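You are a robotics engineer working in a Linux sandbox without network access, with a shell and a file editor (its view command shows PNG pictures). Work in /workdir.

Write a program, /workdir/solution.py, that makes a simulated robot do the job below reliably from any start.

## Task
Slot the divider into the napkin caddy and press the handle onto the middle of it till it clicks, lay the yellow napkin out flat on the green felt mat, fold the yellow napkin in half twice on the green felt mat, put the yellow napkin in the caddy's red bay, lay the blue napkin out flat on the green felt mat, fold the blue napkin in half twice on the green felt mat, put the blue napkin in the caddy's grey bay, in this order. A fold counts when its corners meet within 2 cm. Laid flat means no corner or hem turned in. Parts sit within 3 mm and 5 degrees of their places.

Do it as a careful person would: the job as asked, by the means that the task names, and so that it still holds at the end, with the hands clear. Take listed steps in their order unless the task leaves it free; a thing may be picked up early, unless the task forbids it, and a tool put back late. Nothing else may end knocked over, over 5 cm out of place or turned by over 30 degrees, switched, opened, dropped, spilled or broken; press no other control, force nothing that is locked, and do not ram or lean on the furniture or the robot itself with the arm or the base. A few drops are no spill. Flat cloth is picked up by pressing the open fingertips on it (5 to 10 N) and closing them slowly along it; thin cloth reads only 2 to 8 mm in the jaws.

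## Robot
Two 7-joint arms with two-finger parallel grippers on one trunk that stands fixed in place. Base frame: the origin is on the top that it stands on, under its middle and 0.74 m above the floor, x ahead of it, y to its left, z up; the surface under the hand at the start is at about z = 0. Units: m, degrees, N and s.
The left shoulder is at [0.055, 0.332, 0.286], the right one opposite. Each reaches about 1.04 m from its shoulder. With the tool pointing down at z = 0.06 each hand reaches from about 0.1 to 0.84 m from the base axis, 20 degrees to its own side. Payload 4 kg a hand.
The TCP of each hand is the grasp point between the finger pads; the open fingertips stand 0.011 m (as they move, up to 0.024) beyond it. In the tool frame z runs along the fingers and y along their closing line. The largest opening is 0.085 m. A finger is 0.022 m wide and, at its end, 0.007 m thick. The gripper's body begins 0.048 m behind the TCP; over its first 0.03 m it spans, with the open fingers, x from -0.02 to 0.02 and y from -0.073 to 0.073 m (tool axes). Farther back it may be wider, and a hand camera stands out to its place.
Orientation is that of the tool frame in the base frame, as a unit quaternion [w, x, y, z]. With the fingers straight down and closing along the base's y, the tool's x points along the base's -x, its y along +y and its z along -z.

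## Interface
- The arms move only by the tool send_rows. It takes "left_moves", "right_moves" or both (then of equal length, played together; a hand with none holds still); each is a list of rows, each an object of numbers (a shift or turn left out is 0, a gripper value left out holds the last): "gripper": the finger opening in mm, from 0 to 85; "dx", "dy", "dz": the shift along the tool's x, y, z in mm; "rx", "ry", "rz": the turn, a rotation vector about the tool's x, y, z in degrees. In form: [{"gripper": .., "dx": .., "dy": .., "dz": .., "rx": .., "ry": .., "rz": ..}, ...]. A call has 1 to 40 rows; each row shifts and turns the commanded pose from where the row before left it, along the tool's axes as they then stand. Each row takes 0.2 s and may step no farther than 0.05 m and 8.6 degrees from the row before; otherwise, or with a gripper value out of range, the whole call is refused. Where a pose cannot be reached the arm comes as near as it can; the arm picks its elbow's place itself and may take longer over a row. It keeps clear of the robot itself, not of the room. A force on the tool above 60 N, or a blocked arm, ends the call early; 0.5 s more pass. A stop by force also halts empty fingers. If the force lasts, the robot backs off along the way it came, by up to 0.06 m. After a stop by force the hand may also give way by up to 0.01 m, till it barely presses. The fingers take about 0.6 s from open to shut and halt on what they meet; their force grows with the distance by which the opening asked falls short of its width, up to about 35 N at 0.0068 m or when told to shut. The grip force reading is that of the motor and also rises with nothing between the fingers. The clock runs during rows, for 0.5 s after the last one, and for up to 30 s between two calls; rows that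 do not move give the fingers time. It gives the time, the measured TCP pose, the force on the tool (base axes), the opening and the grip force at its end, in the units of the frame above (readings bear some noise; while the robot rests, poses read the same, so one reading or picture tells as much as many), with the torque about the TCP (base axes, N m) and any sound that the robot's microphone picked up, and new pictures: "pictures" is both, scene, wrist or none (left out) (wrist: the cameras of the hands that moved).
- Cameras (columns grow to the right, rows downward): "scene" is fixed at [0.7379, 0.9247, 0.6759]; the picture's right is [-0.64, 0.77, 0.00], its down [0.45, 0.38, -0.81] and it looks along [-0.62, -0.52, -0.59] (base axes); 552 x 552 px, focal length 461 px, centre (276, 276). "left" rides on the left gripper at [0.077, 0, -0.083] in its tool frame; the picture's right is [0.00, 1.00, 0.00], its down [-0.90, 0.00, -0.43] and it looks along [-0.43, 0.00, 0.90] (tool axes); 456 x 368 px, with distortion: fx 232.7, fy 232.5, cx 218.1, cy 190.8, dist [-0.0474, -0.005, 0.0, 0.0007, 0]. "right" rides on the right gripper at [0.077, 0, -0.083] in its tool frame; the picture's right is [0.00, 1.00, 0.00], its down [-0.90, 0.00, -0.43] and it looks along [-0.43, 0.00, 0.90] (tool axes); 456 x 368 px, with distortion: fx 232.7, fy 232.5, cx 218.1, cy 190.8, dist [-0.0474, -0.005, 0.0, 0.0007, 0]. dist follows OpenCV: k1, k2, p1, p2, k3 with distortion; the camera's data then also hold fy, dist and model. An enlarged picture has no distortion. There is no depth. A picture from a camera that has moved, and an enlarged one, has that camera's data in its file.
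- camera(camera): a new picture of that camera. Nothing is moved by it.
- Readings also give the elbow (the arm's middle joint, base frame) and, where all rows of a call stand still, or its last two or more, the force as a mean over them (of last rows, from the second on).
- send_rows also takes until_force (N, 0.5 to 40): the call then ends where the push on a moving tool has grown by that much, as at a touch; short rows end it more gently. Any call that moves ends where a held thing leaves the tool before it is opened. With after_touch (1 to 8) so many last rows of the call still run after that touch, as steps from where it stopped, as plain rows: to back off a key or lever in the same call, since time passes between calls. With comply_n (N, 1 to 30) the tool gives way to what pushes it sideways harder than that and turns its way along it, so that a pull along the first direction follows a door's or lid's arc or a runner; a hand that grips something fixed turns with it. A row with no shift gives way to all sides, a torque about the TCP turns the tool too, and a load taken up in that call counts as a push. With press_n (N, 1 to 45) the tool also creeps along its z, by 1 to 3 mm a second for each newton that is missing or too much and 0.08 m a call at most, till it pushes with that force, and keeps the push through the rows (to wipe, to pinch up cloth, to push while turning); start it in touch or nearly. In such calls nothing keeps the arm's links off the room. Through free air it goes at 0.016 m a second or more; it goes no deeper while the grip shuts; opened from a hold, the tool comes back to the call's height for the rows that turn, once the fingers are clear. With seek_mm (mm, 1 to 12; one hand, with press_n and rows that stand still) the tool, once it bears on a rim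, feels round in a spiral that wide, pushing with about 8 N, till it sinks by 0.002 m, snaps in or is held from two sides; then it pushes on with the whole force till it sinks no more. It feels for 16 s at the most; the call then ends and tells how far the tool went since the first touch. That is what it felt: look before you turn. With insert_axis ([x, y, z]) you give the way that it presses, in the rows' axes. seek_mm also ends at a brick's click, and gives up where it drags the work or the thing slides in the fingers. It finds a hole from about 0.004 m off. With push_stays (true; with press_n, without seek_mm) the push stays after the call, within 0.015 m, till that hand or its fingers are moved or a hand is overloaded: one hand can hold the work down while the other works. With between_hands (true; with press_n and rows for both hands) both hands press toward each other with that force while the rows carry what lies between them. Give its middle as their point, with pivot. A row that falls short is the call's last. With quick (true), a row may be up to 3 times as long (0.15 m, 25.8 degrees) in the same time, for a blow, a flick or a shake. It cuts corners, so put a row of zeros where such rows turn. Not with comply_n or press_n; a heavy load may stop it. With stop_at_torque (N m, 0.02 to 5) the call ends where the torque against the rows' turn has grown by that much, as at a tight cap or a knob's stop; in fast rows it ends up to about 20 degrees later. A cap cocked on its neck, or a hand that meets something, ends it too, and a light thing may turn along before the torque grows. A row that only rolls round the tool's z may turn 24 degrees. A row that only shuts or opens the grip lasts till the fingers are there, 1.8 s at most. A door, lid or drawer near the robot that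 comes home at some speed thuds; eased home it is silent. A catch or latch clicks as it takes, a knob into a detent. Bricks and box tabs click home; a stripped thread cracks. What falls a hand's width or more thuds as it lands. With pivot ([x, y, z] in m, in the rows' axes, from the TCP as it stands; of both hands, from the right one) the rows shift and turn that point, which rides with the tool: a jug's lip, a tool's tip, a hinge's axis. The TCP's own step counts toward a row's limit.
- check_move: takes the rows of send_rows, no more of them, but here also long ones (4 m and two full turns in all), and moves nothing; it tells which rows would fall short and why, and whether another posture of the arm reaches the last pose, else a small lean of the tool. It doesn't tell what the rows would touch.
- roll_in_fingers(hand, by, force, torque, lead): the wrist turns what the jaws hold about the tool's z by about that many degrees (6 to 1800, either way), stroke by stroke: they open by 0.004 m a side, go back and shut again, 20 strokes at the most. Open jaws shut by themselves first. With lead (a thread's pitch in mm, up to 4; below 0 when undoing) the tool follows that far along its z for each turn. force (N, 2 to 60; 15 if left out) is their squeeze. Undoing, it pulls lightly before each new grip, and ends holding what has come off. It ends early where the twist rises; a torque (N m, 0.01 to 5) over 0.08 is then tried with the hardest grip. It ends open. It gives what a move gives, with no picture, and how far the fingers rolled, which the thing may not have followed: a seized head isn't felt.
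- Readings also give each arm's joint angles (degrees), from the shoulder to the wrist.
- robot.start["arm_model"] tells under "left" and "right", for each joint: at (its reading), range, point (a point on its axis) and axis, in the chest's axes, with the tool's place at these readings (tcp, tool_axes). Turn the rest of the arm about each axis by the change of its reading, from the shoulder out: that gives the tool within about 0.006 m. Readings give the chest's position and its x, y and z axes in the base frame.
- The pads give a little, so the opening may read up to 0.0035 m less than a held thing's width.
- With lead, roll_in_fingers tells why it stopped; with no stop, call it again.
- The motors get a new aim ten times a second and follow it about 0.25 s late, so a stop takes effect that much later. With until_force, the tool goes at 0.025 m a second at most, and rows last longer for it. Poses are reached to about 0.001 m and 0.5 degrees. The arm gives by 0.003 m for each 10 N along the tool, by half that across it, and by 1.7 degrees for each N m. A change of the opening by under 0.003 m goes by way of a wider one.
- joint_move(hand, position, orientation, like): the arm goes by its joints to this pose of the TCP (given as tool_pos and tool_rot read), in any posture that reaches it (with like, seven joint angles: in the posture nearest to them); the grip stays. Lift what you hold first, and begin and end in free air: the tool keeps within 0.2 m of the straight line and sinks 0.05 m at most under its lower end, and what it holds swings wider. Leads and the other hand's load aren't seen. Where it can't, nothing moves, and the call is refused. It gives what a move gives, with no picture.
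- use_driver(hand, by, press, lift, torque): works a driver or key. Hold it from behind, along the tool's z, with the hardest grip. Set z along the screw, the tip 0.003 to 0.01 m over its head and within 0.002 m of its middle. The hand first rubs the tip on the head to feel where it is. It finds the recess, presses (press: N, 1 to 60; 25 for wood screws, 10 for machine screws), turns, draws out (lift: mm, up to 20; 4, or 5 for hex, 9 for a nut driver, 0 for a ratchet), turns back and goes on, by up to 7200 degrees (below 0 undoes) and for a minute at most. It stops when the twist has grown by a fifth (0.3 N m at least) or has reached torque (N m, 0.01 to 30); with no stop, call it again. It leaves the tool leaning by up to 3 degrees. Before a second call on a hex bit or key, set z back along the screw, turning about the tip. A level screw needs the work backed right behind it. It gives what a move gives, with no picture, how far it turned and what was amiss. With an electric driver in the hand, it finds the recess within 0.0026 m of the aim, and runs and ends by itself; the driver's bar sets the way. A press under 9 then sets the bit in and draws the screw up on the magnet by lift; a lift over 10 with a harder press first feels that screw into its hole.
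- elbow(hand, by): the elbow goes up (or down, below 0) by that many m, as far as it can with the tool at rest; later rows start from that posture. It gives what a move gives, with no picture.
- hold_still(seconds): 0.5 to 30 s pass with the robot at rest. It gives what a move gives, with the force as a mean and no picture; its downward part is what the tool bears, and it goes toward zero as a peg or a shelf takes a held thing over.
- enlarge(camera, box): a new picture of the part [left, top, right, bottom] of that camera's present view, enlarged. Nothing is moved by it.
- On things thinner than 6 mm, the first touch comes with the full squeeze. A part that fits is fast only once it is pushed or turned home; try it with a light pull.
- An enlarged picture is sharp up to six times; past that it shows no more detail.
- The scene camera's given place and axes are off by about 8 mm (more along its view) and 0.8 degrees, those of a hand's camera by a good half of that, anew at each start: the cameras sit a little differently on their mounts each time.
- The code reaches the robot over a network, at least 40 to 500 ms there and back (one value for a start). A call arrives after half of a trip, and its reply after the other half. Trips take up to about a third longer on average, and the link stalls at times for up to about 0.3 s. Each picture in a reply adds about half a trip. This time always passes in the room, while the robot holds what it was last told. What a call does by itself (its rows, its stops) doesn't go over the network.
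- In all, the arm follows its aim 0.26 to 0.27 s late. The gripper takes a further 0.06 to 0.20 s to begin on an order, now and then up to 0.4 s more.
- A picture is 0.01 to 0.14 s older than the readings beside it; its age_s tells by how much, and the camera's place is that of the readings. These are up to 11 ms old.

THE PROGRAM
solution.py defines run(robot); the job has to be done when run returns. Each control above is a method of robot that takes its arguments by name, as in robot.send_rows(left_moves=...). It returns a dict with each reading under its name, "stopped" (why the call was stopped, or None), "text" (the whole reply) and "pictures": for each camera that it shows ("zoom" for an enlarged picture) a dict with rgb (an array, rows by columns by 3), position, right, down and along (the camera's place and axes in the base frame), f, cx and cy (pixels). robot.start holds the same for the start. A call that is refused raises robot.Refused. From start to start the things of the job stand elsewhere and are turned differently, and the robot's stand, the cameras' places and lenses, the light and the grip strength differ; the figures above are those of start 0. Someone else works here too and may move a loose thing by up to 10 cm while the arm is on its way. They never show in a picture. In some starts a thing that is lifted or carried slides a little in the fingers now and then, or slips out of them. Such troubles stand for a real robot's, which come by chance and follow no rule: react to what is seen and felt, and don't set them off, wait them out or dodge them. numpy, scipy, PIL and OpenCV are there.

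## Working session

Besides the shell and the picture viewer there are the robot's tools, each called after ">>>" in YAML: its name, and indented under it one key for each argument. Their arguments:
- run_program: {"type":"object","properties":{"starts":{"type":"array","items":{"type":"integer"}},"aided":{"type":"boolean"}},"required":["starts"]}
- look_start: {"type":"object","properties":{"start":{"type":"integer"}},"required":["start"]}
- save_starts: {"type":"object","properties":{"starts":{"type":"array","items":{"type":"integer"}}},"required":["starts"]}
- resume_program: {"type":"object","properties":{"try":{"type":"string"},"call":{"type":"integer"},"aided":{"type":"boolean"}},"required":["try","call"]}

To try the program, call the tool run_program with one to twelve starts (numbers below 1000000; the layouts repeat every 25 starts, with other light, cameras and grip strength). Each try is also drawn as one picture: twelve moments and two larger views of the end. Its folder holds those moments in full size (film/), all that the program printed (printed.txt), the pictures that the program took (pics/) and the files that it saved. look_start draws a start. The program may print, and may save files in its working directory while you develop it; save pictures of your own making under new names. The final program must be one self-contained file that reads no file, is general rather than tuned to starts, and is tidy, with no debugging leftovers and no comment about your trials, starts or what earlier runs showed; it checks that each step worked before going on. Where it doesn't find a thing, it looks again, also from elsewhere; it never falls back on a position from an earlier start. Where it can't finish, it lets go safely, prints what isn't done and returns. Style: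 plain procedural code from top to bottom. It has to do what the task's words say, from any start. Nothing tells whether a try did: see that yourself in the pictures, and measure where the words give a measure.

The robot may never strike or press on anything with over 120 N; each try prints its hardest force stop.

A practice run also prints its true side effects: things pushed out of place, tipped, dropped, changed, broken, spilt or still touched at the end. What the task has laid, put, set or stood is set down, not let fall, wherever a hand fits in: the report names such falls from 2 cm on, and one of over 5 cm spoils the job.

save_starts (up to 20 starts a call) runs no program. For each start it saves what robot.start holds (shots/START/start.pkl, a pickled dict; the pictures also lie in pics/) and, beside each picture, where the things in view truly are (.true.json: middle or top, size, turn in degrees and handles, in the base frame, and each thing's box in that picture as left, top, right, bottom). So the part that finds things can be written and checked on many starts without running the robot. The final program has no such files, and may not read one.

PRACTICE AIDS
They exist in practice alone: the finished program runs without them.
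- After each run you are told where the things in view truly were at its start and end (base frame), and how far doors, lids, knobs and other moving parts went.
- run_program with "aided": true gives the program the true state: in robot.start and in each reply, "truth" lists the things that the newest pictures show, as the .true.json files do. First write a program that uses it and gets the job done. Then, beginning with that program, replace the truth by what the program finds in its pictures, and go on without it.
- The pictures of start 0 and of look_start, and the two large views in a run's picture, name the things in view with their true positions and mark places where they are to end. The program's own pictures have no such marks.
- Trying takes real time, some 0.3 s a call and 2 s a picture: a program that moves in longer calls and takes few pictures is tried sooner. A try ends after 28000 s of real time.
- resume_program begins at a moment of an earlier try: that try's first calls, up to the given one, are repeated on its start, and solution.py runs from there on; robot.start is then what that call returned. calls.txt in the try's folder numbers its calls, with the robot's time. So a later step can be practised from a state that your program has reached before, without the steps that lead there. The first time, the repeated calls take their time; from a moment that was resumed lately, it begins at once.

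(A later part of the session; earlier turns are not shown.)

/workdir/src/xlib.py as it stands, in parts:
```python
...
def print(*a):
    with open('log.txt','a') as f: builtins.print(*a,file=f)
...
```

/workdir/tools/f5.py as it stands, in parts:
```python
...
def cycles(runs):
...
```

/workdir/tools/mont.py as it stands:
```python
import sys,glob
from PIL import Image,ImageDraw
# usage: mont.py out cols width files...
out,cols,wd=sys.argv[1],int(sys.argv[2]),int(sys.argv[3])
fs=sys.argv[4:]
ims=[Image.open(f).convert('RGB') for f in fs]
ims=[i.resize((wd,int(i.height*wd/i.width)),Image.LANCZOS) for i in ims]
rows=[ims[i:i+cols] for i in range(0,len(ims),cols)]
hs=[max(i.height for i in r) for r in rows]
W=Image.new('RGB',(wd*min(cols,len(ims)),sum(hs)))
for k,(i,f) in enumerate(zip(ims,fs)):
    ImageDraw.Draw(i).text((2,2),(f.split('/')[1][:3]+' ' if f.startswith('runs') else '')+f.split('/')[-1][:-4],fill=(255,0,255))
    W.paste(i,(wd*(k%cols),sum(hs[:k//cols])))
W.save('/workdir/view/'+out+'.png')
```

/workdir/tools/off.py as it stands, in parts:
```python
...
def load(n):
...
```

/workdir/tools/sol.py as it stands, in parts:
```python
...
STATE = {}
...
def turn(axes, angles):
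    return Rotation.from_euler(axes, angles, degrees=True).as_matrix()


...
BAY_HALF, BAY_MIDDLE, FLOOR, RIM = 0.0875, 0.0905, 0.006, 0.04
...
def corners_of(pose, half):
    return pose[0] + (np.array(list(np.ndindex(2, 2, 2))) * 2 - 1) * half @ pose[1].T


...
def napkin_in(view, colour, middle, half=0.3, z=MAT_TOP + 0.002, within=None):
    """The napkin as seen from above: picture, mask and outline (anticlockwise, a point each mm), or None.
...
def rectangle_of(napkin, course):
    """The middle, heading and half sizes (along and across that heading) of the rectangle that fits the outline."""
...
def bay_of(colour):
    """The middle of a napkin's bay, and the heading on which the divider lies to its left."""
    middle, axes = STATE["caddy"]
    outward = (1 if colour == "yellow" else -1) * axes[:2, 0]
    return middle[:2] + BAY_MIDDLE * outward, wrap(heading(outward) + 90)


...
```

```bash
cd /workdir && cat src/10_core.py
```

```text
"""Assemble the napkin caddy, then spread, fold and stow the yellow and the blue napkin.

Lengths are in m and angles in degrees, in the robot's base frame. A hand's "stance" is
[x, y, z, yaw, lean_x, lean_y]: the place of its shut fingertips, the heading of its camera side,
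and how far the fingers lean from straight down toward x and y. A "pose" is (TCP, rotation matrix).
"""
import cv2
import numpy as np
from scipy import ndimage
from scipy.optimize import least_squares
from scipy.spatial.transform import Rotation

HANDS = ("left", "right")
CAMERAS = ("left", "right", "scene")
OTHER = {"left": "right", "right": "left"}
UPPER_ARM, FOREARM, WRIST_TO_TCP, TCP_TO_TIP = 0.4208, 0.3143, 0.3095, 0.024
GIVE = np.array([0.00015, 0.00015, 0.0003])
CAMERA_AT = np.array([0.077, 0.0, -0.083])
CAMERA_AXES = np.array([[0, 1, 0], [-0.903, 0, -0.4296], [-0.4296, 0, 0.903]])
REST = {"left": np.array([0.2, 0.72, 0.22, 0, 0, 0]), "right": np.array([0.35, -0.1, 0.22, 60, 0, 0])}
# Balls that cover a hand: x, y, z in the tool frame, and radius.
HAND_BALLS = np.array([
    [0, 0, 0.005, 0.022], [0, 0.02, -0.02, 0.026], [0, -0.02, -0.02, 0.026],
    [0, 0.042, -0.057, 0.028], [0, -0.042, -0.057, 0.028], [0, 0, -0.11, 0.046], [-0.032, 0, -0.09, 0.03],
    [0.079, 0, -0.089, 0.027], [0.06, 0.025, -0.14, 0.029], [0.06, -0.025, -0.14, 0.029],
    [0, 0, -0.16, 0.043], [0, 0, -0.21, 0.043], [0, 0, -0.26, 0.048], [0, 0, -0.31, 0.058]])
UP = np.array([0.0, 0.0, 1.0])
MAT_TOP = 0.003

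# The robot, its last reply, the poses it was last told, and what has been measured so far.
STATE = {}


class Setback(Exception):
    """A step did not work out; the caller looks again or gives up."""


# ---------------------------------------------------------------- geometry

def unit(vector):
    return np.asarray(vector, float) / max(np.linalg.norm(vector), 1e-12)


def heading(vector):
    return float(np.degrees(np.arctan2(vector[1], vector[0])))


def toward(angle):
    return np.array([np.cos(np.radians(angle)), np.sin(np.radians(angle))])


def wrap(angle, period=360):
    return (angle + period / 2) % period - period / 2


def turn(axes, angles):
    return Rotation.from_euler(axes, angles, degrees=True).as_matrix()


def joined(pose, inner):
    """The pose that is given as inner in the axes of pose."""
    return pose[0] + pose[1] @ inner[0], pose[1] @ inner[1]


def inverse(pose):
    return -pose[1].T @ pose[0], pose[1].T


def stance(xy, z, yaw, lean=(0, 0)):
    return np.array([xy[0], xy[1], z, yaw, lean[0], lean[1]], float)


def at_height(s, z):
    return np.r_[s[:2], z, s[3:]]


def pose_of(stances):
    s = np.asarray(stances, float)
    zero = np.zeros(s.shape[:-1])
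    lean = Rotation.from_rotvec(np.stack([s[..., 5], -s[..., 4], zero], -1), degrees=True)
    yaw = Rotation.from_rotvec(np.stack([zero, zero, s[..., 3]], -1), degrees=True)
    rot = (lean * yaw).as_matrix() * [1, -1, -1]
    return s[..., :3] - TCP_TO_TIP * rot[..., 2], rot


def stance_of(pose):
    pos, rot = pose
    lean = unit(rot[:2, 2]) * np.degrees(np.arccos(np.clip(-rot[2, 2], -1, 1)))
    upright = Rotation.from_rotvec([-lean[1], lean[0], 0], degrees=True).as_matrix() @ rot
    return np.r_[pos + TCP_TO_TIP * rot[:, 2], heading(upright[:, 0]), lean]


def drawn_back(s, by):
    """A stance shifted back along the fingers."""
    return np.r_[s[:3] - by * pose_of(s)[1][:, 2], s[3:]]


# ---------------------------------------------------------------- model of the arms

def solve_arm(hand, pos, rot):
    """Elbow-up joint angles (without the third joint), elbows and wrists for arrays of poses."""
    shoulder = STATE["shoulder"][hand]
    wrist = pos - WRIST_TO_TCP * rot[:, :, 2]
    w = wrist - shoulder
    azimuth = np.arctan2(w[:, 1], w[:, 0])
    bend = np.arccos(np.clip(((w ** 2).sum(1) - UPPER_ARM ** 2 - FOREARM ** 2) / (2 * UPPER_ARM * FOREARM), -1, 1))
    pitch = (np.arctan2(np.hypot(w[:, 0], w[:, 1]), w[:, 2])
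             - np.arctan2(FOREARM * np.sin(bend), UPPER_ARM + FOREARM * np.cos(bend)))
    elbow = shoulder + UPPER_ARM * np.c_[np.sin(pitch) * np.cos(azimuth), np.sin(pitch) * np.sin(azimuth), np.cos(pitch)]
    m = Rotation.from_euler("ZY", np.c_[azimuth, pitch + bend]).inv().as_matrix() @ rot * [-1, -1, 1]
    joints = np.c_[azimuth, pitch, bend, np.arctan2(m[:, 1, 2], m[:, 0, 2]),
                   np.arccos(np.clip(m[:, 2, 2], -1, 1)), np.arctan2(m[:, 2, 1], -m[:, 2, 0])]
    return np.degrees(joints), elbow, wrist


def poses_of_joints(hand, joints):
    upper = turn("ZY", joints[:, :2])
    fore = turn("ZY", np.c_[joints[:, 0], joints[:, 1] + joints[:, 2]])
    rot = fore @ turn("ZYZ", joints[:, 3:]) * [-1, -1, 1]
    reach = UPPER_ARM * upper[:, :, 2] + FOREARM * fore[:, :, 2] + WRIST_TO_TCP * rot[:, :, 2]
    return STATE["shoulder"][hand] + reach, rot


def joints_at(hand, pose):
    return solve_arm(hand, pose[0][None], pose[1][None])[0][0]


def distance_to(points, boxes):
    return np.min([np.ones(points.shape[:-1])] + [np.linalg.norm(np.maximum(np.abs((points - middle) @ axes) - half, 0), axis=-1)
                                                  for middle, axes, half in boxes], 0)


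def clearance(points):
    """How far points are from the caddy and what stands in it."""
    return distance_to(points, STATE["obstacles"])


def arm_body(hand, pos, rot):
    """For arrays of poses: the balls that cover the arm (centres, radii), its ease, and its joint angles.

    Ease is the least margin to a joint's end, the robot's columns, the table and the caddy:
    below 0 a pose is out of the question, from 1 on it is comfortable.
    """
    pos, rot = np.reshape(pos, (-1, 3)), np.reshape(rot, (-1, 3, 3))
    q, elbow, wrist = solve_arm(hand, pos, rot)
    shoulder = STATE["shoulder"][hand]
    grip = pos[:, None] + np.einsum("nij,kj->nki", rot, HAND_BALLS[:, :3])
    links = [wrist + (elbow - wrist) * k for k in (0.2, 0.4, 0.6, 0.8, 1)]
    links += [elbow + (shoulder - elbow) * k for k in (0.2, 0.4, 0.6, 0.8)]
    centres = np.concatenate([grip, np.stack(links, 1)], 1)
    radii = np.r_[HAND_BALLS[:, 3], 0.05, 0.05, 0.05, 0.058, 0.068, 0.058, 0.055, 0.055, 0.06]
    outer, size = centres[:, :-5], radii[:-5]
    posts = [(s[:2], low, high, r) for s in STATE["shoulder"].values() for low, high, r in ((0, 0.3, 0.047), (0.27, 0.3, 0.066))]
    posts += [((0, 0), 0, 0.09, 0.05), ((-0.01, 0), 0, 2, 0.035)]
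    gap, wide = np.full(len(pos), 1.0), size + 0.008 * (np.arange(len(size)) < 5)
    for xy, low, high, radius in posts:
        beyond = outer[..., 2] - np.clip(outer[..., 2], low, high)
        gap = np.minimum(gap, (np.hypot(np.linalg.norm(outer[..., :2] - xy, axis=2), beyond) - wide - radius).min(1))
    over_table = np.linalg.norm(np.maximum(outer[..., ::2] - (STATE["front"], 0), 0), axis=-1)
    room = (np.minimum(over_table, clearance(outer)) - size)[:, 3:].min(1)
    ease = np.min([(q[:, 1] - 2) / 5, (143 - q[:, 2]) / 6, (q[:, 2] - 18) / 20, (135 - abs(q[:, 3])) / 40, (q[:, 4] - 5) / 14,
                   (113 - q[:, 4]) / 10, (168 - abs(q[:, 5])) / 25, (165 - abs(q[:, 0])) / 10,
                   (np.linalg.norm((wrist - shoulder)[:, :2], axis=1) - 0.14) / 0.06,
                   (gap - 0.014) / 0.016, (room - 0.002) / 0.01], 0)
    return centres, radii, ease, q


def gap_between(body, other):
    return (np.linalg.norm(body[0][:, :, None] - other[0][:, None], axis=3) - body[1][:, None] - other[1]).min((1, 2))


def ease_of(tracks):
    """The least ease along tracks of poses that are played together; a hand without a track holds still."""
    bodies = {hand: arm_body(hand, *tracks.get(hand, STATE["aim"][hand])) for hand in HANDS}
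    if any(np.abs(np.diff(bodies[hand][3], axis=0)).max(initial=0) > 90 for hand in tracks):
        return -1.0
    margins = [bodies[hand][2] for hand in tracks] + [(gap_between(*bodies.values()) - 0.008) / 0.025]
    # A track may begin in a tight spot as long as it gets no tighter.
    return min(m.min() if m[0] > 0.1 or len(m) == 1 else m.min() - m[0] + 0.1 for m in margins)


# ---------------------------------------------------------------- moving

def measured(hand):
    w, x, y, z = STATE["reply"][hand + "_tool_rot"]
    return np.array(STATE["reply"][hand + "_tool_pos"]), Rotation.from_quat([x, y, z, w]).as_matrix()


def opening(hand):
    return STATE["reply"][hand + "_grip_width"]


def force_on(hand):
    return np.array(STATE["reply"].get(hand + "_mean force", STATE["reply"][hand + "_contact_force"]))


def present(hand, near_yaw=0.0):
    s = stance_of(STATE["aim"][hand])
    s[3] = near_yaw + wrap(s[3] - near_yaw)
    return s


def send(rows, **options):
    """Send rows ({hand: list}). After a stop or a press, the hands' aims are where they have got to."""
    STATE["reply"] = STATE["robot"].send_rows(**{hand + "_moves": rows[hand] for hand in rows}, **options)
    STATE["heard"] += str(STATE["reply"].get("heard", ""))
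    STATE["grip"].update({hand: row["gripper"] for hand in rows for row in rows[hand] if "gripper" in row})
    if STATE["reply"]["stopped"] or "press_n" in options:
        for hand in rows:
            pos, rot = measured(hand)
            STATE["aim"][hand] = pos - rot @ (GIVE * (STATE["reply"][hand + "_contact_force"] @ rot)), rot
    return STATE["reply"]["stopped"]


def set_grip(hands, mm, wait=1):
    send({hand: [{"gripper": float(mm)}] + [{"dz": 0.0}] * wait for hand in hands})


def pause(hands, count=3):
    send({hand: [{"dz": 0.0}] * count for hand in hands})


def play(tracks, step=0.04, grip=None, settle=2, **options):
    """Follow finely sampled tracks of poses, easing in and out. Gives True if a touch ended the move.

    grip is an opening in mm, or a first and a last one.
    """
    cost = np.max([np.maximum(np.linalg.norm(np.diff(pos, axis=0), axis=1) / step,
                              Rotation.from_matrix(rot[:-1].transpose(0, 2, 1) @ rot[1:]).magnitude() / np.radians(7.5))
                   for pos, rot in tracks.values()], 0)
    progress = np.r_[0, np.cumsum(cost + 1e-9)]
    ramp = [0.25, 0.6] if step > 0.006 else []
    speeds = np.array(ramp + [1.0] * int(max(1, np.ceil(progress[-1] - 2 * sum(ramp)))) + ramp[::-1])
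    marks = np.interp(np.cumsum(speeds) / speeds.sum() * progress[-1], progress, np.arange(len(progress)))
    rows = {}
    for hand, (pos, rot) in tracks.items():
        p, r = STATE["aim"][hand]
        rows[hand] = []
        for mark in marks:
            i = min(int(mark), len(pos) - 2)
            p_next = pos[i] + (mark - i) * (pos[i + 1] - pos[i])
            r_next = rot[i] @ (Rotation.from_matrix(rot[i].T @ rot[i + 1]) ** (mark - i)).as_matrix()
            change = np.r_[r.T @ (p_next - p) * 1000, Rotation.from_matrix(r.T @ r_next).as_rotvec(degrees=True)]
            rows[hand].append(dict(zip(("dx", "dy", "dz", "rx", "ry", "rz"), change.tolist())))
            if grip is not None:
                rows[hand][-1]["gripper"] = round(float(np.interp(mark, (0, len(pos) - 1), np.resize(grip, 2))), 1)
            p, r = p_next, r_next
        rows[hand] += [{"dz": 0.0}] * settle
    for first in range(0, len(marks) + settle, 40):
        stopped = send({hand: rows[hand][first:first + 40] for hand in rows}, **options)
        if stopped and "until_force" in options and "as much as was asked" in stopped:
            return True
        if stopped and "left the tool" in stopped and all(STATE["grip"][hand] > 0 for hand in tracks):
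            # Cloth that only lay against the open fingers has come away from them.
            done = sum(np.linalg.norm(pos[:-1] - STATE["aim"][hand][0], axis=1) for hand, (pos, _) in tracks.items()).argmin()
            return play({hand: (pos[done:], rot[done:]) for hand, (pos, rot) in tracks.items()}, step, None, settle, **options)
        if stopped:
            raise Setback(stopped)
    for hand, (pos, rot) in tracks.items():
        if np.linalg.norm(measured(hand)[0] - pos[-1]) > (0.012 if settle else 0.025):
            STATE["aim"].update({moved: measured(moved) for moved in tracks})
            raise Setback(f"the {hand} hand fell short of its aim")
        p, r = measured(hand)
        trust = 0.3 if settle else 0.0
        STATE["aim"][hand] = pos[-1] + trust * (p - pos[-1]), rot[-1] @ (Rotation.from_matrix(rot[-1].T @ r) ** trust).as_matrix()
    return False


def track_through(stances, samples=12):
    stances = np.array(stances)
    marks = np.linspace(0, len(stances) - 1, samples * (len(stances) - 1) + 1)
    return pose_of(np.stack([np.interp(marks, np.arange(len(stances)), column) for column in stances.T], 1))


def move(ways, **options):
    """Go in straight lines through stances ({hand: list}), both hands in step."""
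    tracks = {hand: track_through([present(hand, way[0][3]), *way]) for hand, way in ways.items()}
    if ease_of(tracks) < -0.25:
        raise Setback("no clear way for the arms")
    return play(tracks, **options)


def shift(hands, offset, **options):
    return move({hand: [present(hand) + np.r_[offset, 0, 0, 0]] for hand in hands}, **options)


def travel(goals, **options):
    """Bring hands to stances through free air, by the joints, on a way that keeps the arms apart."""
    now = {hand: joints_at(hand, STATE["aim"][hand]) for hand in goals}
    end = {hand: joints_at(hand, pose_of(goals[hand])) for hand in goals}
    floor = {hand: min(present(hand)[2], goals[hand][2], 0.11) - 0.012 for hand in goals}
    routes = {}
    for hand in goals:
        a, b, rest = now[hand], end[hand], joints_at(hand, pose_of(REST[hand]))
        a_high, b_high = (joints_at(hand, pose_of(at_height(s, max(s[2], 0.17)))) for s in (present(hand), goals[hand]))
        routes[hand] = []
        for way in ([a, b], [a, a_high, b_high, b], [a, rest, rest, b]):
            for timing in ((0, 1), (0, 0.55), (0.45, 1)):
                marks = np.interp(np.linspace(0, 1, 97), timing, (0, len(way) - 1))
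                track = poses_of_joints(hand, np.stack([np.interp(marks, range(len(way)), j) for j in np.array(way).T], 1))
                tips = track[0] + TCP_TO_TIP * track[1][:, :, 2]
                if tips[:, 2].min() > floor[hand] and clearance(tips).min() > min(0.025, *(0.7 * clearance(tips[[0, -1]]))):
                    routes[hand].append(track)
    best, best_ease = None, 0.0
    for choice in sorted(np.ndindex(*[len(r) for r in routes.values()]), key=sum):
        tracks = {hand: routes[hand][i] for hand, i in zip(routes, choice)}
        ease = min(ease_of(tracks), 0.6)
        if ease > best_ease + (0.1 if best else 0):
            best, best_ease = tracks, ease
        if best_ease >= 0.5:
            break
    if best is None:
        raise Setback("no clear way for the arms")
    play(best, **options)
    for hand in goals:
        if np.linalg.norm(STATE["reply"][hand + "_elbow"] - solve_arm(hand, *best[hand])[1][-1]) > 0.11:
            STATE["reply"] = STATE["robot"].elbow(hand=hand, by=0.15)


def easiest(hand, stances, costs, other=None):
    """The stance that is cheapest and comfortable, with the other hand where it is or at the given stance."""
    body = arm_body(hand, *pose_of(stances))
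    other_pose = STATE["aim"][OTHER[hand]] if other is None else pose_of(other)
    ease = np.minimum(body[2], (gap_between(body, arm_body(OTHER[hand], *other_pose)) - 0.008) / 0.025)
    way = np.abs(body[3] - joints_at(hand, STATE["aim"][hand])).max(1)
    total = np.where(ease > 0.1, np.array(costs) + 2 * np.maximum(1 - ease, 0) + way / 300, np.inf)
    if not np.isfinite(total.min()):
        raise Setback(f"out of the {hand} hand's reach")
    return np.array(stances[int(total.argmin())])


def variants(wanted, slack):
    """Stances near a wanted one, with their departures from it and what these cost.

    slack tells how many degrees matter little: of twist, of lean about the closing line, and of lean along it.
    """
    steps = [np.linspace(-2, 2, count) if amount else [0] for amount, count in zip(slack, (5, 11, 7))]
    units = np.array(np.meshgrid(*steps)).reshape(3, -1).T
    away = units * slack
    yaw = wanted[3] + away[:, 0]
    lean = wanted[4:] + away[:, 1:2] * toward(yaw).T + away[:, 2:] * toward(yaw + 90).T
    stances = np.c_[np.tile(wanted[:3], (len(away), 1)), yaw, lean]
    if wanted[2] <= MAT_TOP:
        # On the table it is the fingertips' lower edge, not their middle, that has to be at the place.
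        across = pose_of(stances)[1][:, :, 0]
        stances[:, :3] += 0.009 * np.clip(across[:, 2:] / 0.17, -1, 1) * across
    return stances, away, (units ** 2).sum(1)


def cheapest_chain(stages, extra):
    """One variant from each stage, so that their costs and the changes between them add up to the least."""
    total, pointers = stages[0]["cost"] + extra[0], []
    for stage, more in zip(stages[1:], extra[1:]):
        through = total[:, None] + stage["change"]
        pointers.append(through.argmin(0))
        total = through.min(0) + stage["cost"] + more
    chain = [int(total.argmin())]
    for pointer in pointers[::-1]:
        chain.insert(0, int(pointer[chain[0]]))
    return chain, total.min()


def fit_ways(wanted, slacks, flips=(0, 180)):
    """Twist and lean the wanted stances ({hand: list}) till the arms can pass through them in step.

    A flip turns a hand about its fingers for the whole way; a hand without stances is at rest.
    Gives the cost and the ways, or (inf, None).
    """
    def strain(ease):
        return 3 * np.clip(1 - ease, 0, 1) ** 2 + 30 * np.maximum(0.2 - ease, 0)

    def stages_of(hand, flip):
        stages = []
        for s, slack in zip(wanted[hand], slacks):
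            stances, away, cost = variants(s + [0, 0, 0, flip, 0, 0], slack)
            centres, radii, ease, joints = arm_body(hand, *pose_of(stances))
            for body in resting:
                ease = np.minimum(ease, (gap_between((centres, radii), body) - 0.008) / 0.025)
            keep = ease >= min(0, ease.max())
            stage = {"stances": stances[keep], "away": away[keep], "joints": joints[keep], "body": (centres[keep], radii),
                     "cost": (cost + strain(ease))[keep]}
            if stages:
                stage["change"] = (((stages[-1]["away"][:, None] - stage["away"]) / 25) ** 2).sum(2) + (
                    np.abs(stages[-1]["joints"][:, None] - stage["joints"]).max(2) / 70) ** 4
            stages.append(stage)
        return stages

    resting = [arm_body(hand, *pose_of(REST[hand])) for hand in HANDS if hand not in wanted]
    options = {hand: [stages_of(hand, flip) for flip in flips] for hand in wanted}
    best = np.inf, None
    for choice in np.ndindex(*[len(flips)] * len(wanted)):
        stages = {hand: options[hand][i] for hand, i in zip(wanted, choice)}
        chains = {hand: cheapest_chain(stages[hand], [0] * len(slacks)) for hand in wanted}
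        if sum(cost for _, cost in chains.values()) > best[0]:
            continue
        for hand, weight in zip(HANDS * 3, (0.03, 0.1, 0.3, 1, 1, 1)) if len(wanted) == 2 else ():
            others = [(stage["body"][0][i:i + 1], stage["body"][1]) for stage, i in zip(stages[OTHER[hand]], chains[OTHER[hand]][0])]
            chains[hand] = cheapest_chain(stages[hand], [weight * strain((gap_between(stage["body"], other) - 0.008) / 0.025)
                                                         for stage, other in zip(stages[hand], others)])
        ways = {hand: [stage["stances"][i] for stage, i in zip(stages[hand], chains[hand][0])] for hand in wanted}
        cost = sum(cost for _, cost in chains.values())
        bodies = [arm_body(hand, *track_through(way, 6)) for hand, way in ways.items()]
        if cost < best[0] and min(body[2].min() for body in bodies) > -0.1 and gap_between(*bodies, *resting).min() > 0.008:
            best = cost, ways
    return best
```

```bash
cd /workdir && grep "TRUTH  yellow" runs/093_start986/log.txt | cut -c1-150; sed -n '/^12[89] /,/^15[0-2] /p' runs/093_start986/calls.log | cut -c1-210 | head -n 24; python3 tools/mont.py a 3 440 runs/093_start986/d/{118,139,153}_pick.png
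```

```text
[32 79s] TRUTH  yellow napkin [[0.375, 0.086, 0.001], [0.403, 0.187, 0.001], [0.222, 0.253, 0.007], [0.315, 0.1, 0.001]] 0.32 0.059 [0.334, 0.181, 0.0
[49 126s] TRUTH  yellow napkin [[0.267, 0.132, 0.003], [0.318, 0.196, 0.001], [0.235, 0.274, 0.0], [0.304, 0.193, 0.001]] 0.19 0.06 [0.265, 0.177, 0.0
[60 152s] TRUTH  yellow napkin [[0.128, 0.358, 0.004], [0.189, 0.371, 0.005], [0.235, 0.274, 0.0], [0.324, 0.407, 0.004]] 0.32 0.05 [0.23, 0.346, 0.01
[70 178s] TRUTH  yellow napkin [[0.313, 0.374, 0.011], [0.224, 0.362, 0.004], [0.235, 0.274, 0.0], [0.315, 0.329, 0.014]] 0.27 0.058 [0.256, 0.316, 0.
[85 221s] TRUTH  yellow napkin [[0.296, 0.421, 0.004], [0.23, 0.319, 0.005], [0.235, 0.274, 0.0], [0.34, 0.341, 0.004]] 0.27 0.041 [0.255, 0.308, 0.01
[95 246s] TRUTH  yellow napkin [[0.296, 0.426, 0.004], [0.193, 0.358, 0.011], [0.235, 0.274, 0.0], [0.338, 0.346, 0.004]] 0.33 0.053 [0.243, 0.317, 0.
[105 278s] TRUTH  yellow napkin [[0.196, 0.36, 0.009], [0.176, 0.34, 0.004], [0.235, 0.274, 0.0], [0.337, 0.352, 0.004]] 0.27 0.079 [0.253, 0.323, 0.0
[118 330s] TRUTH  yellow napkin [[0.331, 0.378, 0.006], [0.288, 0.285, 0.004], [0.235, 0.274, 0.0], [0.345, 0.381, 0.006]] 0.22 0.057 [0.291, 0.323, 0
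[128 354s] TRUTH  yellow napkin [[0.303, 0.374, 0.004], [0.252, 0.259, 0.022], [0.235, 0.274, 0.0], [0.309, 0.33, 0.004]] 0.22 0.074 [0.272, 0.279, 0.
[139 384s] TRUTH  yellow napkin [[0.287, 0.597, 0.007], [0.306, 0.356, 0.015], [0.235, 0.274, 0.0], [0.315, 0.369, 0.004]] 0.36 0.045 [0.295, 0.409, 0
[153 421s] TRUTH  yellow napkin [[0.291, 0.593, 0.006], [0.299, 0.352, 0.008], [0.235, 0.274, 0.0], [0.318, 0.37, 0.004]] 0.37 0.034 [0.295, 0.408, 0.
[163 446s] TRUTH  yellow napkin [[0.326, 0.55, 0.007], [0.304, 0.347, 0.016], [0.235, 0.274, 0.0], [0.313, 0.352, 0.004]] 0.38 0.06 [0.289, 0.38, 0.01
[176 488s] TRUTH  yellow napkin [[0.434, 0.296, -0.009], [0.299, 0.364, 0.005], [0.235, 0.274, 0.0], [0.336, 0.2, 0.001]] 0.45 0.046 [0.319, 0.32, 0.0
129 358.4 pinch>touch_down>travel [11]  L 289.6,369.9,143.5 w45.0 F0.3,-0.3,-0.7 j16/-2 R 350.2,-99.9,243.8 w44.1 F0.5,0.2,0.2 j12/0  {'stops so far': 2}
130 361.0 pinch>touch_down>move [9]  L 282.0,368.7,30.9 w45.0 F-0.3,-0.9,0.0 j33/-9  {'stops so far': 2}
131 362.4 pinch>touch_down>press_down [3] {'press_n': 6} L 281.6,367.6,27.8 w45.0 F0.8,1.2,5.6 j34/-9  {'stops so far': 2}
132 365.3 trail>pinch>shut [5] {'press_n': 6} L 282.6,367.6,30.2 w1.9 F1.2,-1.2,6.2 j34/-9  {'stops so far': 2}
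133 370.4 <lambda>>trail>move [22]  L 298.3,157.6,381.9 w1.9 F-1.6,3.4,-8.5 j10/-10  {'stops so far': 2}
134 375.8 <lambda>>trail>move [23]  L 289.6,557.7,38.2 w1.9 F-0.6,-1.1,3.2 j31/-2  {'stops so far': 2}
135 377.3 trail>let_go>set_grip [2]  L 290.5,557.9,37.0 w27.7 F-0.2,0.0,0.8 j31/-1  {'stops so far': 2}
136 379.5 trail>let_go>move [7]  L 291.2,556.3,103.2 w27.7 F-0.2,0.4,-0.4 j21/-2  {'stops so far': 2}
137 384.1 look_at_napkin>look_down>travel [19]  L 397.9,385.5,352.1 w85.1 F0.1,0.5,0.1 j17/-29 R 350.3,-100.1,243.7 w85.0 F-0.2,0.5,-0.6 j12/0  {'stops so far': 2}
140 389.5 pinch>touch_down>travel [16]  L 285.5,567.7,113.5 w44.3 F-0.6,0.6,0.2 j20/-1 R 317.1,332.6,112.8 w44.8 F-0.7,-0.8,-0.4 j61/-10  {'stops so far': 2}
141 391.9 pinch>touch_down>move [8]  L 286.8,573.4,30.0 w44.3 F0.3,0.1,-0.4 j33/0 R 317.7,332.6,30.3 w44.8 F-0.3,0.4,-0.5 j67/-10  {'stops so far': 2}
142 393.2 pinch>touch_down>press_down [3] {'press_n': 6} L 286.6,573.9,24.8 w44.3 F-0.6,-0.4,3.1 j34/0 R 318.4,333.6,27.4 w44.8 F0.8,-1.8,6.3 j67/-10  {'stops so far': 2}
143 394.6 pinch>touch_down>press_down [3] {'press_n': 6} L 286.7,574.0,24.7 w45.0 F-0.5,-0.6,7.4 j34/0 R 318.4,333.6,27.4 w44.8 F1.0,-0.9,6.0 j67/-10  {'stops so far': 2}
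144 396.3 spread_by_pair>pinch>shut [5] {'press_n': 6} L 286.6,574.5,27.0 w22.3 F0.0,0.1,1.2 j33/0 R 315.8,334.8,29.7 w19.8 F-0.6,-0.3,1.4 j67/-10 stopped in row 2 (left hand): the held thing left the tool; the
145 400.7 <lambda>>spread_by_pair>move [18]  L 454.0,494.6,314.0 w22.7 F0.2,-0.2,0.6 j16/-5 R 510.3,261.3,312.7 w22.0 F0.2,-0.2,-0.3 j48/-12  {'stops so far': 2}
146 406.8 spread_by_pair>shift>move [27] {'until_force': 2} L 435.4,560.8,313.7 w22.2 F0.5,-0.5,0.3 j18/-2  {'stops so far': 2}
148 412.9 <lambda>>spread_by_pair>move [24]  L 141.5,538.0,35.4 w22.6 F-0.7,0.0,-0.8 j34/-10 R 204.6,245.3,34.8 w22.0 F-0.1,0.2,-0.6 j54/-9  {'stops so far': 2}
149 414.3 spread_by_pair>let_go>set_grip [2]  L 141.6,538.1,35.4 w27.8 F-0.4,0.5,0.3 j34/-10 R 204.7,245.4,34.9 w27.8 F0.1,0.8,0.0 j54/-9  {'stops so far': 2}
150 416.4 spread_by_pair>let_go>move [7]  L 148.2,535.0,103.6 w27.8 F-0.1,-0.5,0.1 j17/-9 R 209.5,245.6,104.3 w27.8 F-1.0,0.3,0.1 j49/-11  {'stops so far': 2}
```

View /workdir/view/a.png

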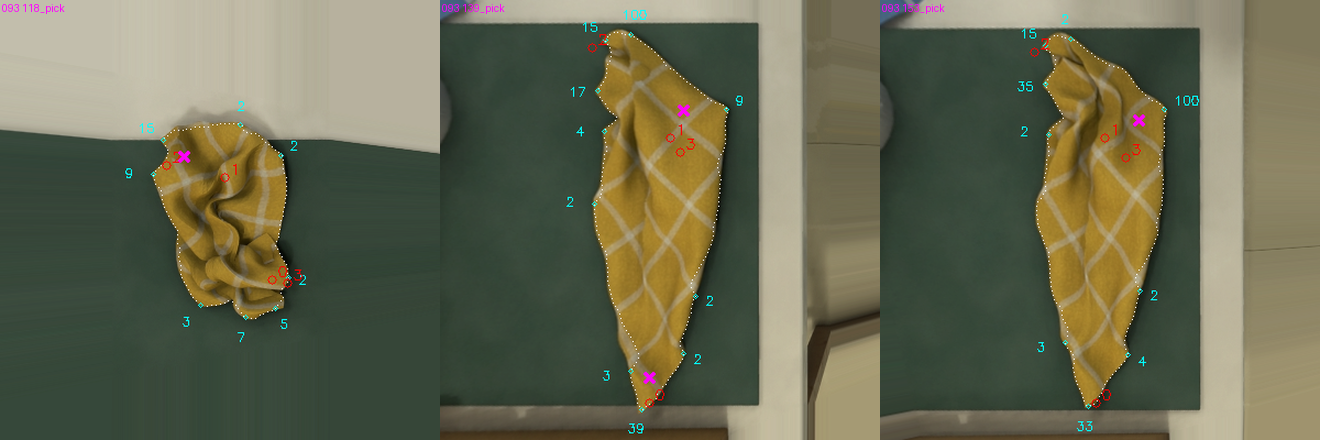

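```bash
cd /workdir && cat > /tmp/v4.py <<'E'
import sys; sys.path.insert(0,'/workdir/tools')
from f5 import *
def topz(r,n):
    for l in open(r+'/log.txt'):
        m=re.match(r'\[%d \d+s\] TRUTH  \w+ napkin \[\[.*?\]\] ([\d.]+) ([\d.]+) \[.*?, .*?, ([\d.]+)'%n,l)
        if m: return 1000*float(m.group(2)),1000*float(m.group(3))
rows=[]
for c in cycles(['074','075','086','087','093']):
    if 'BAY' not in c: continue
    st=pickle.load(open(c['r']+'/state_%03d.pkl'%c['F2'][0],'rb'))
    t=c['id']+' '+c['cls'];f=c['F1'][1];o=[]
    t+=' F1 g%4.1f'%(((f[3]-f[2])[0]-(f[0]-f[1])[0])/2)
    for k in ('F2','BAY'):
        d=c[k][1].copy();neg=d[2,1]<st['caddy'][0][1]*1000
        if k=='BAY': d=np.c_[d[:,1],-d[:,0],d[:,2]]*([-1,-1,1] if neg else 1)
        g=(d[1]+d[2]-d[0]-d[3])/2;z=topz(c['r'],c[k][0]);o+=[g[0],g[1],*z]
        t+=' | %s g %4.1f %4.1f top %d mid %d'%(k,g[0],g[1],*z)
    if abs(o[4])<30: rows.append(o)
    if c['r'].split('/')[-1][:3]=='093':
        n=c['BAY'][0];STATE.update(pickle.load(open(c['r']+'/state_%03d.pkl'%n,'rb')));v=pickle.load(open(glob.glob(c['r']+'/v/%03d_*'%n)[0],'rb'))
        bay,course=bay_of('yellow');floor=corners_of((np.r_[bay,FLOOR],STATE['caddy'][1]),np.array([BAY_HALF-0.002,BAY_HALF-0.002,0]))
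        nap=napkin_in(v,'yellow',bay,0.2,FLOOR+0.004,floor)
        if nap: m,a,h=rectangle_of(nap,course);t+=' pos %d %d ang %d'%(*(1000*(m-bay)@turn('z',course)[:2,:2]),a-course)
    print(t)
R=np.array(rows);print(R.mean(0).round(1),R.std(0).round(1));print(np.corrcoef(R.T).round(2))
E
python3 /tmp/v4.py
```

```text
900y e F1 g 2.0 | F2 g  9.0 -6.0 top 21 mid 7 | BAY g  9.0 -5.5 top 25 mid 10
902y e F1 g 1.5 | F2 g  9.0 -3.5 top 23 mid 7 | BAY g  6.0 -3.0 top 26 mid 10
903y o F1 g 1.0 | F2 g  6.0 -3.5 top 21 mid 6 | BAY g  7.5 -6.0 top 27 mid 9
905y e F1 g 2.5 | F2 g  6.5 -5.0 top 21 mid 7 | BAY g  9.0 -4.0 top 24 mid 10
908y o F1 g-1.0 | F2 g  5.0 -17.5 top 32 mid 9 | BAY g 11.5 -20.0 top 34 mid 11
911y o F1 g 0.5 | F2 g  8.5 -15.0 top 26 mid 7 | BAY g 15.0 -14.0 top 42 mid 10
921y e F1 g 1.0 | F2 g 10.0 -6.5 top 22 mid 7 | BAY g 10.0 -7.0 top 28 mid 10
924y e F1 g 0.5 | F2 g  3.5 -4.5 top 16 mid 6 | BAY g  3.5 -5.0 top 22 mid 9
929y e F1 g 2.0 | F2 g  5.0 -3.5 top 21 mid 7 | BAY g  7.5 -5.0 top 24 mid 10
932y e F1 g-1.5 | F2 g  5.0 -2.0 top 23 mid 7 | BAY g  9.0 -4.0 top 24 mid 10
938y o F1 g-5.0 | F2 g  3.0 -8.0 top 21 mid 7 | BAY g  4.5  2.0 top 27 mid 12
940y o F1 g 0.5 | F2 g  3.0 -4.5 top 18 mid 6 | BAY g  9.0 -3.0 top 27 mid 9
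942y o F1 g 0.0 | F2 g  3.5 -5.0 top 21 mid 7 | BAY g 75.5  8.0 top 61 mid 24
944y o F1 g-2.0 | F2 g  3.5 -7.0 top 22 mid 6 | BAY g  5.5 -6.5 top 27 mid 9
945y e F1 g-4.5 | F2 g  6.5 -2.0 top 22 mid 7 | BAY g 10.0 -3.0 top 24 mid 9
962y e F1 g 3.0 | F2 g  5.5 -5.0 top 25 mid 6 | BAY g  8.5 -2.5 top 26 mid 9
964y e F1 g 2.5 | F2 g  5.0 -3.0 top 22 mid 7 | BAY g  7.5 -5.5 top 30 mid 13
965y o F1 g-1.5 | F2 g  6.0 -8.5 top 24 mid 7 | BAY g  8.0 -8.0 top 38 mid 11
966y o F1 g-4.0 | F2 g  5.0 -5.0 top 18 mid 6 | BAY g  5.5 -4.0 top 24 mid 9
967y o F1 g-2.5 | F2 g  3.0 -4.5 top 25 mid 7 | BAY g 11.0 -6.0 top 35 mid 14
969y e F1 g 1.0 | F2 g  2.5 -2.5 top 16 mid 6 | BAY g  3.0 -2.5 top 18 mid 9
970y e F1 g-4.5 | F2 g  4.5 -4.5 top 20 mid 7 | BAY g  7.0 -6.0 top 31 mid 10
973y o F1 g-2.5 | F2 g  5.5 -3.5 top 15 mid 6 | BAY g  2.0 -3.5 top 29 mid 10
974y o F1 g-2.5 | F2 g  1.0 -3.5 top 22 mid 6 | BAY g  4.0  6.5 top 38 mid 21
975y e F1 g-7.0 | F2 g  5.0 -5.0 top 27 mid 8 | BAY g  8.5 -1.5 top 24 mid 10
978y o F1 g-1.5 | F2 g  5.5 -3.0 top 17 mid 6 | BAY g  5.0 -3.0 top 19 mid 9
980y e F1 g 1.5 | F2 g  3.5 -5.0 top 19 mid 6 | BAY g  5.0 -4.5 top 23 mid 9
982y e F1 g 1.5 | F2 g  0.5 -16.0 top 26 mid 8 | BAY g  4.5 -16.0 top 25 mid 11
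983y e F1 g-1.5 | F2 g  4.5 -2.0 top 18 mid 6 | BAY g  5.5 -2.0 top 24 mid 9
984y o F1 g-2.0 | F2 g  5.0 -4.5 top 24 mid 7 | BAY g  4.0 -4.0 top 28 mid 13
1000y e F1 g 1.0 | F2 g  1.5 -4.5 top 18 mid 6 | BAY g  2.0 -0.5 top 32 mid 11 pos 8 -3 ang 8
1001y e F1 g-2.0 | F2 g  6.0 -6.0 top 34 mid 8 | BAY g 11.5 -5.5 top 30 mid 11 pos -1 1 ang 6
987y e F1 g-0.5 | F2 g  5.0 -3.5 top 18 mid 6 | BAY g 12.5 -6.5 top 38 mid 12 pos 11 -6 ang 7
988y o F1 g-3.5 | F2 g  2.5 -0.5 top 22 mid 6 | BAY g  4.5 -2.5 top 25 mid 11 pos -2 -3 ang -1
989y e F1 g-6.0 | F2 g  6.5 -2.5 top 19 mid 6 | BAY g  9.5  6.0 top 32 mid 9 pos 0 -4 ang 1
990y o F1 g-2.5 | F2 g  0.5 -2.5 top 17 mid 6 | BAY g -2.0 -6.0 top 34 mid 11
991y e F1 g 3.0 | F2 g  5.0 -1.5 top 22 mid 7 | BAY g  6.0 -1.5 top 21 mid 9 pos -1 0 ang 0
992y o F1 g 4.5 | F2 g  4.5 -5.0 top 20 mid 7 | BAY g  4.0 -5.0 top 21 mid 10 pos 0 -5 ang 2
993y o F1 g 3.5 | F2 g  5.0  7.0 top 24 mid 8 | BAY g 10.0  3.0 top 35 mid 12 pos 0 -1 ang 0
994y o F1 g-2.0 | F2 g  3.5 -10.5 top 26 mid 8 | BAY g  8.5 -11.5 top 39 mid 10 pos -4 -5 ang 2
995y e F1 g-2.0 | F2 g  6.0 -0.5 top 25 mid 6 | BAY g  7.0 -2.0 top 19 mid 9 pos -2 -5 ang 0
[ 4.8 -4.8 21.8  6.7  7.  -4.5 28.  10.5] [2.1 4.2 4.  0.8 3.3 4.9 5.9 2.1]
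[[ 1.   -0.01  0.2   0.18  0.58 -0.08 -0.04 -0.34]
 [-0.01  1.   -0.43 -0.43 -0.23  0.78 -0.29  0.01]
 [ 0.2  -0.43  1.    0.77  0.56 -0.41  0.29  0.19]
 [ 0.18 -0.43  0.77  1.    0.45 -0.48  0.24  0.11]
 [ 0.58 -0.23  0.56  0.45  1.   -0.28  0.36 -0.05]
 [-0.08  0.78 -0.41 -0.48 -0.28  1.   -0.21  0.21]
 [-0.04 -0.29  0.29  0.24  0.36 -0.21  1.    0.51]
 [-0.34  0.01  0.19  0.11 -0.05  0.21  0.51  1.  ]]
```

```bash
cd /workdir && python3 tools/mont.py a 6 220 $(for s in 990 1001 988 991 992 993 994 995 1000; do ls runs/093_start$s/d/*_pushed.png | head -n 1; done) runs/093_start990/d/133_fold2.png runs/075_start942/d/*pushed.png runs/087_start974/d/*pushed.png; grep -E "^1(0[5-9]|1[0-9]) " runs/093_start990/calls.log | cut -c1-170; grep -E "^\[1(0[5-9]|1[0-9]) " runs/093_start990/log.txt | cut -c1-170
```

```text
105 289.2 push_to_edge>touch_down>travel [11]  L 288.7,275.3,81.4 w70.3 F0.6,-0.8,1.0 j28/16 R 350.1,-99.7,243.7 w70.5 F0.1,-0.1,0.2 j12/8  
106 291.2 push_to_edge>touch_down>move [6]  L 280.9,274.2,30.1 w70.3 F0.3,0.5,0.9 j36/12  
107 292.6 push_to_edge>touch_down>press_down [3] {'press_n': 4} L 279.1,274.1,26.3 w70.3 F0.1,-1.0,-0.3 j37/12  
108 294.0 push_to_edge>touch_down>press_down [3] {'press_n': 4} L 277.9,274.3,22.0 w70.3 F-0.1,-0.6,0.7 j37/12  
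109 295.4 push_to_edge>touch_down>press_down [3] {'press_n': 4} L 277.8,274.2,21.6 w70.7 F1.3,-0.2,5.6 j37/12  
110 299.6 stow>push_to_edge>move [17] {'press_n': 4} L 360.9,273.5,22.1 w69.5 F-4.7,-0.2,5.8 j42/13  
113 302.3 push_to_edge>shift>move [5] {'press_n': 4} L 370.7,274.1,22.0 w69.5 F-4.3,0.5,5.8 j43/14  
115 304.3 push_to_edge>shift>move [4] {'press_n': 4} L 378.3,273.6,22.2 w69.5 F-3.9,0.1,7.4 j43/14  
117 307.5 stow>push_to_edge>move [10]  L 351.6,274.0,79.4 w70.2 F0.4,0.5,1.0 j33/15  
[111 300s] NOTE ov -26 -27 -21 -13
[112 300s] TRUTH HALF yellow napkin [[0.446, 0.338, 0.003], [0.445, 0.339, 0.004], [0.451, 0.337, 0.007], [0.459, 0.336, 0.007]] 0.17 0.039 [0.4, 0.276, 0.012]
[112 300s] NOTE end -40 39 54
[114 302s] TRUTH HALF yellow napkin [[0.45, 0.338, 0.001], [0.449, 0.339, 0.001], [0.457, 0.338, 0.005], [0.467, 0.334, 0.001]] 0.17 0.037 [0.407, 0.276, 0.011]
[114 302s] NOTE end -32 39 53
[117 308s] TRUTH  yellow napkin [[0.457, 0.338, 0.001], [0.456, 0.339, 0.001], [0.464, 0.338, 0.004], [0.475, 0.335, 0.001]] 0.2 0.034 [0.407, 0.276, 0.011]
[118 308s] NOTE PU 19 ov -15 -16 -8 2
[119 308s] TRUTH HALF yellow napkin [[0.457, 0.338, 0.001], [0.456, 0.339, 0.001], [0.464, 0.338, 0.004], [0.475, 0.335, 0.001]] 0.2 0.034 [0.407, 0.276, 0.011]
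[119 308s] NOTE end -32 -2 134
[119 308s] plan lift_from_edge 0.0784 [[270, -40, 0], [270, 0, 0]]
```

View /workdir/view/a.png

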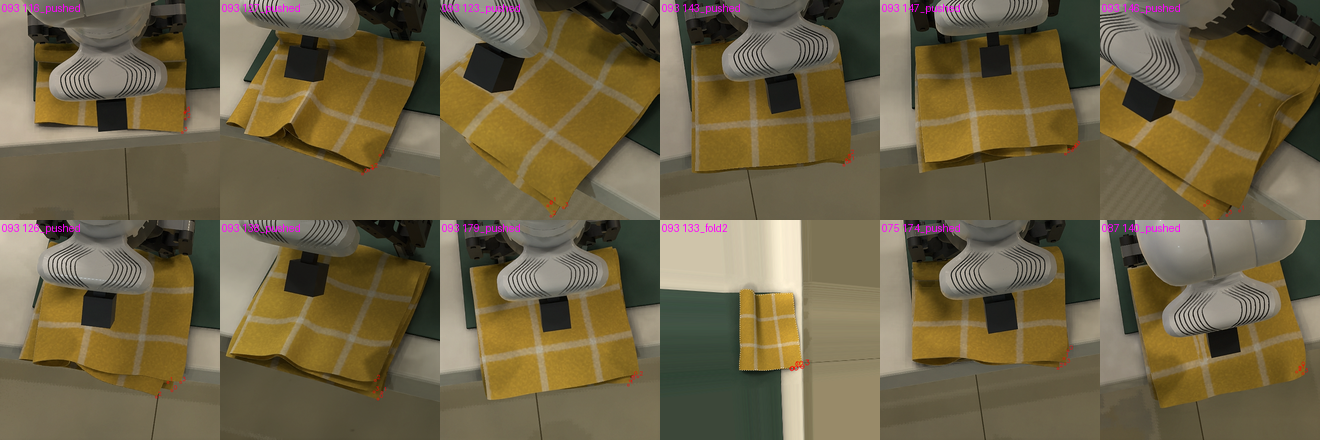

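```bash
cd /workdir && python3 - <<'E'
import glob,cv2,numpy as np
ims=[]
for k in ('fold2','bay'):
  for s in (987,988,989,991,992,993,994,995,1000,1001):
    im=cv2.imread(sorted(glob.glob(f'runs/093_start{s}/d/*_{k}.png'))[0])[105:295,105:295];im=cv2.resize(im,(250,250),interpolation=cv2.INTER_CUBIC);cv2.putText(im,str(s),(3,12),0,0.45,(255,0,255));ims.append(im)
cv2.imwrite('view/a.png',np.vstack([np.hstack(ims[i:i+5]) for i in range(0,20,5)]))
E
```

```text
(no output)
```

View /workdir/view/a.png

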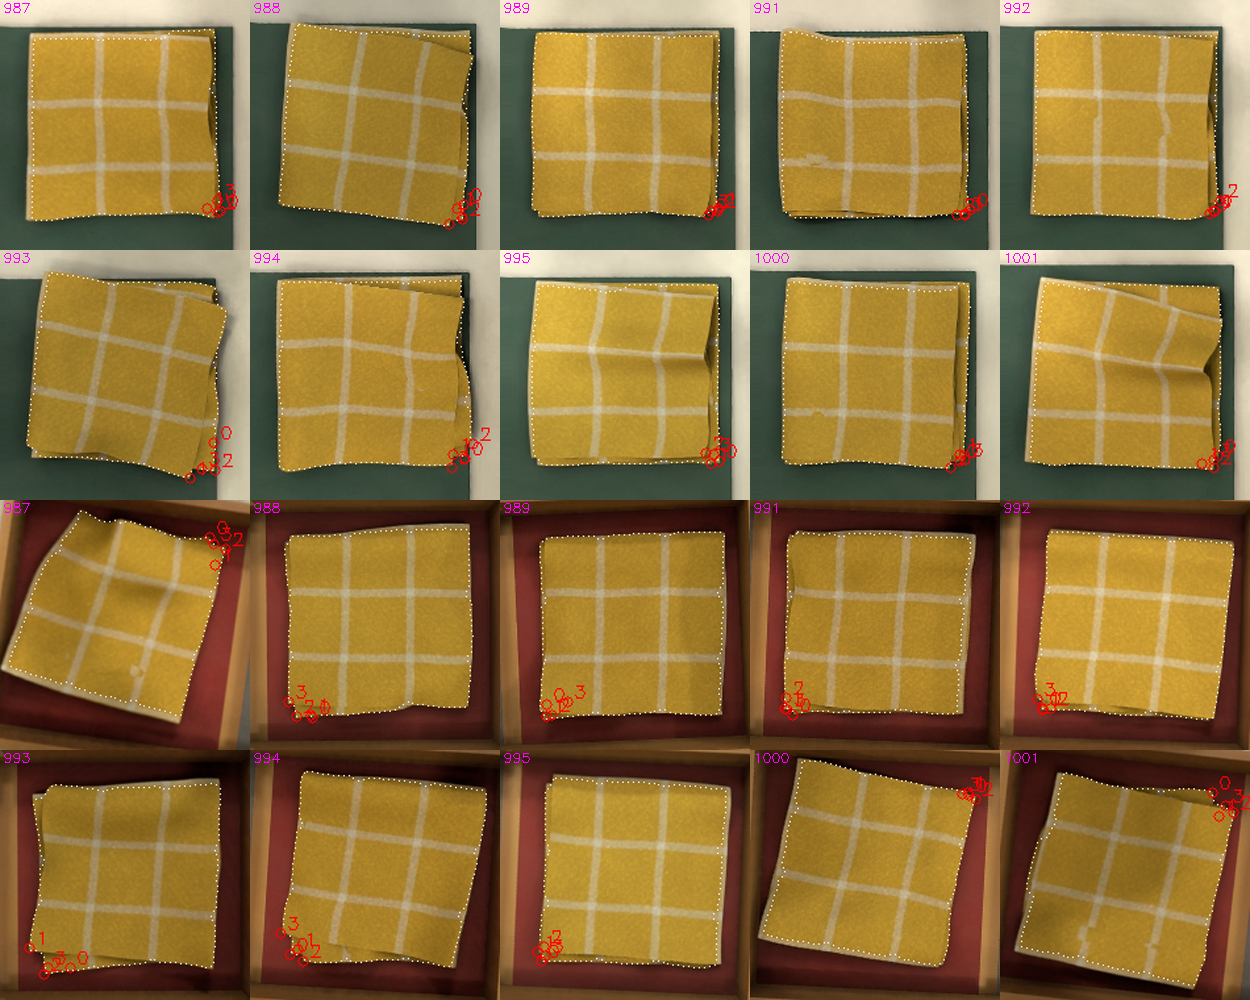

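```bash
cd /workdir && for s in 987 1000 1001 991; do grep -E "plan plan_stowing" runs/093_start$s/log.txt | tail -n 1 | cut -c1-120;  grep -E " fit " runs/093_start$s/log.txt | tail -n 1 | cut -c1-120; grep -E "advance>stow>(move|travel)|stow>let_go" runs/093_start$s/calls.log | cut -c1-140; done; python3 tools/mont.py a 4 330 runs/093_start{987,1000,1001,991}/d/*_laid.png runs/093_start987/d/149_hang.png runs/093_start1000/d/189_hang.png runs/093_start1001/d/137_hang.png runs/093_start991/d/154_hang.png
```

```text
[151 364s] plan plan_stowing 4.1895 [[8, 0, 0], [8, 0, 0]]
148 363.6 advance>stow>travel [35]  L -41.7,834.6,247.2 w3.1 F-0.1,0.1,-1.4 j31/26  
152 369.9 advance>stow>move [26]  L 72.1,691.7,43.1 w3.1 F1.2,0.6,5.6 j31/17  
154 372.3 stow>let_go>set_grip [2]  L 71.8,692.0,43.7 w28.2 F-0.6,0.6,-0.4 j31/17  
155 374.7 stow>let_go>move [9]  L 74.5,685.6,152.3 w28.2 F0.3,-0.1,0.0 j19/26  
[191 529s] plan plan_stowing 6.1086 [[3, 0, 0], [3, 0, 0]]
188 529.3 advance>stow>travel [34]  L 21.1,789.5,248.6 w2.7 F0.2,-0.5,0.3 j26/41  
192 536.9 advance>stow>move [26]  L 119.7,632.1,41.8 w3.8 F1.0,-3.9,6.1 j30/23  
194 539.8 stow>let_go>set_grip [2]  L 120.2,632.3,42.5 w27.7 F1.0,0.7,-0.3 j30/23  
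195 542.4 stow>let_go>move [9]  L 121.6,631.0,153.2 w27.7 F0.8,-0.7,0.4 j14/35  
[139 382s] plan plan_stowing 6.9833 [[6, 0, 0], [6, 0, 0]]
136 381.5 advance>stow>travel [36]  L -30.3,774.6,247.2 w3.5 F0.2,0.8,-0.8 j24/30  
140 389.1 advance>stow>move [26]  L 81.0,623.8,44.2 w3.7 F1.0,-4.6,9.0 j28/19  
142 392.2 stow>let_go>set_grip [2]  L 81.5,623.8,44.6 w27.7 F-0.8,0.1,0.2 j28/19  
143 394.8 stow>let_go>move [9]  L 80.8,623.1,153.4 w27.7 F-0.1,0.3,0.3 j12/32  
[156 384s] plan plan_stowing 0.0131 [[182, 0, 0], [182, 0, 0]]
152 381.6 advance>stow>travel [19]  L 368.3,610.6,248.3 w3.1 F-0.4,0.0,-0.1 j27/64  
153 383.8 advance>stow>travel [] {'hand': 'left', 'by': 0.15} L 368.3,610.6,248.4 w3.1 F0.3,-0.1,-1.0 j18/27  {'left hand out of reach, appr
157 390.8 advance>stow>move [26]  L 271.6,771.7,41.1 w3.1 F-0.2,0.8,0.2 j55/20  
159 392.6 stow>let_go>set_grip [2]  L 271.7,771.7,41.2 w28.1 F-0.4,-0.1,-0.4 j55/20  
160 395.1 stow>let_go>move [9]  L 267.3,770.2,153.2 w28.1 F-0.2,0.5,-0.8 j34/27  
```

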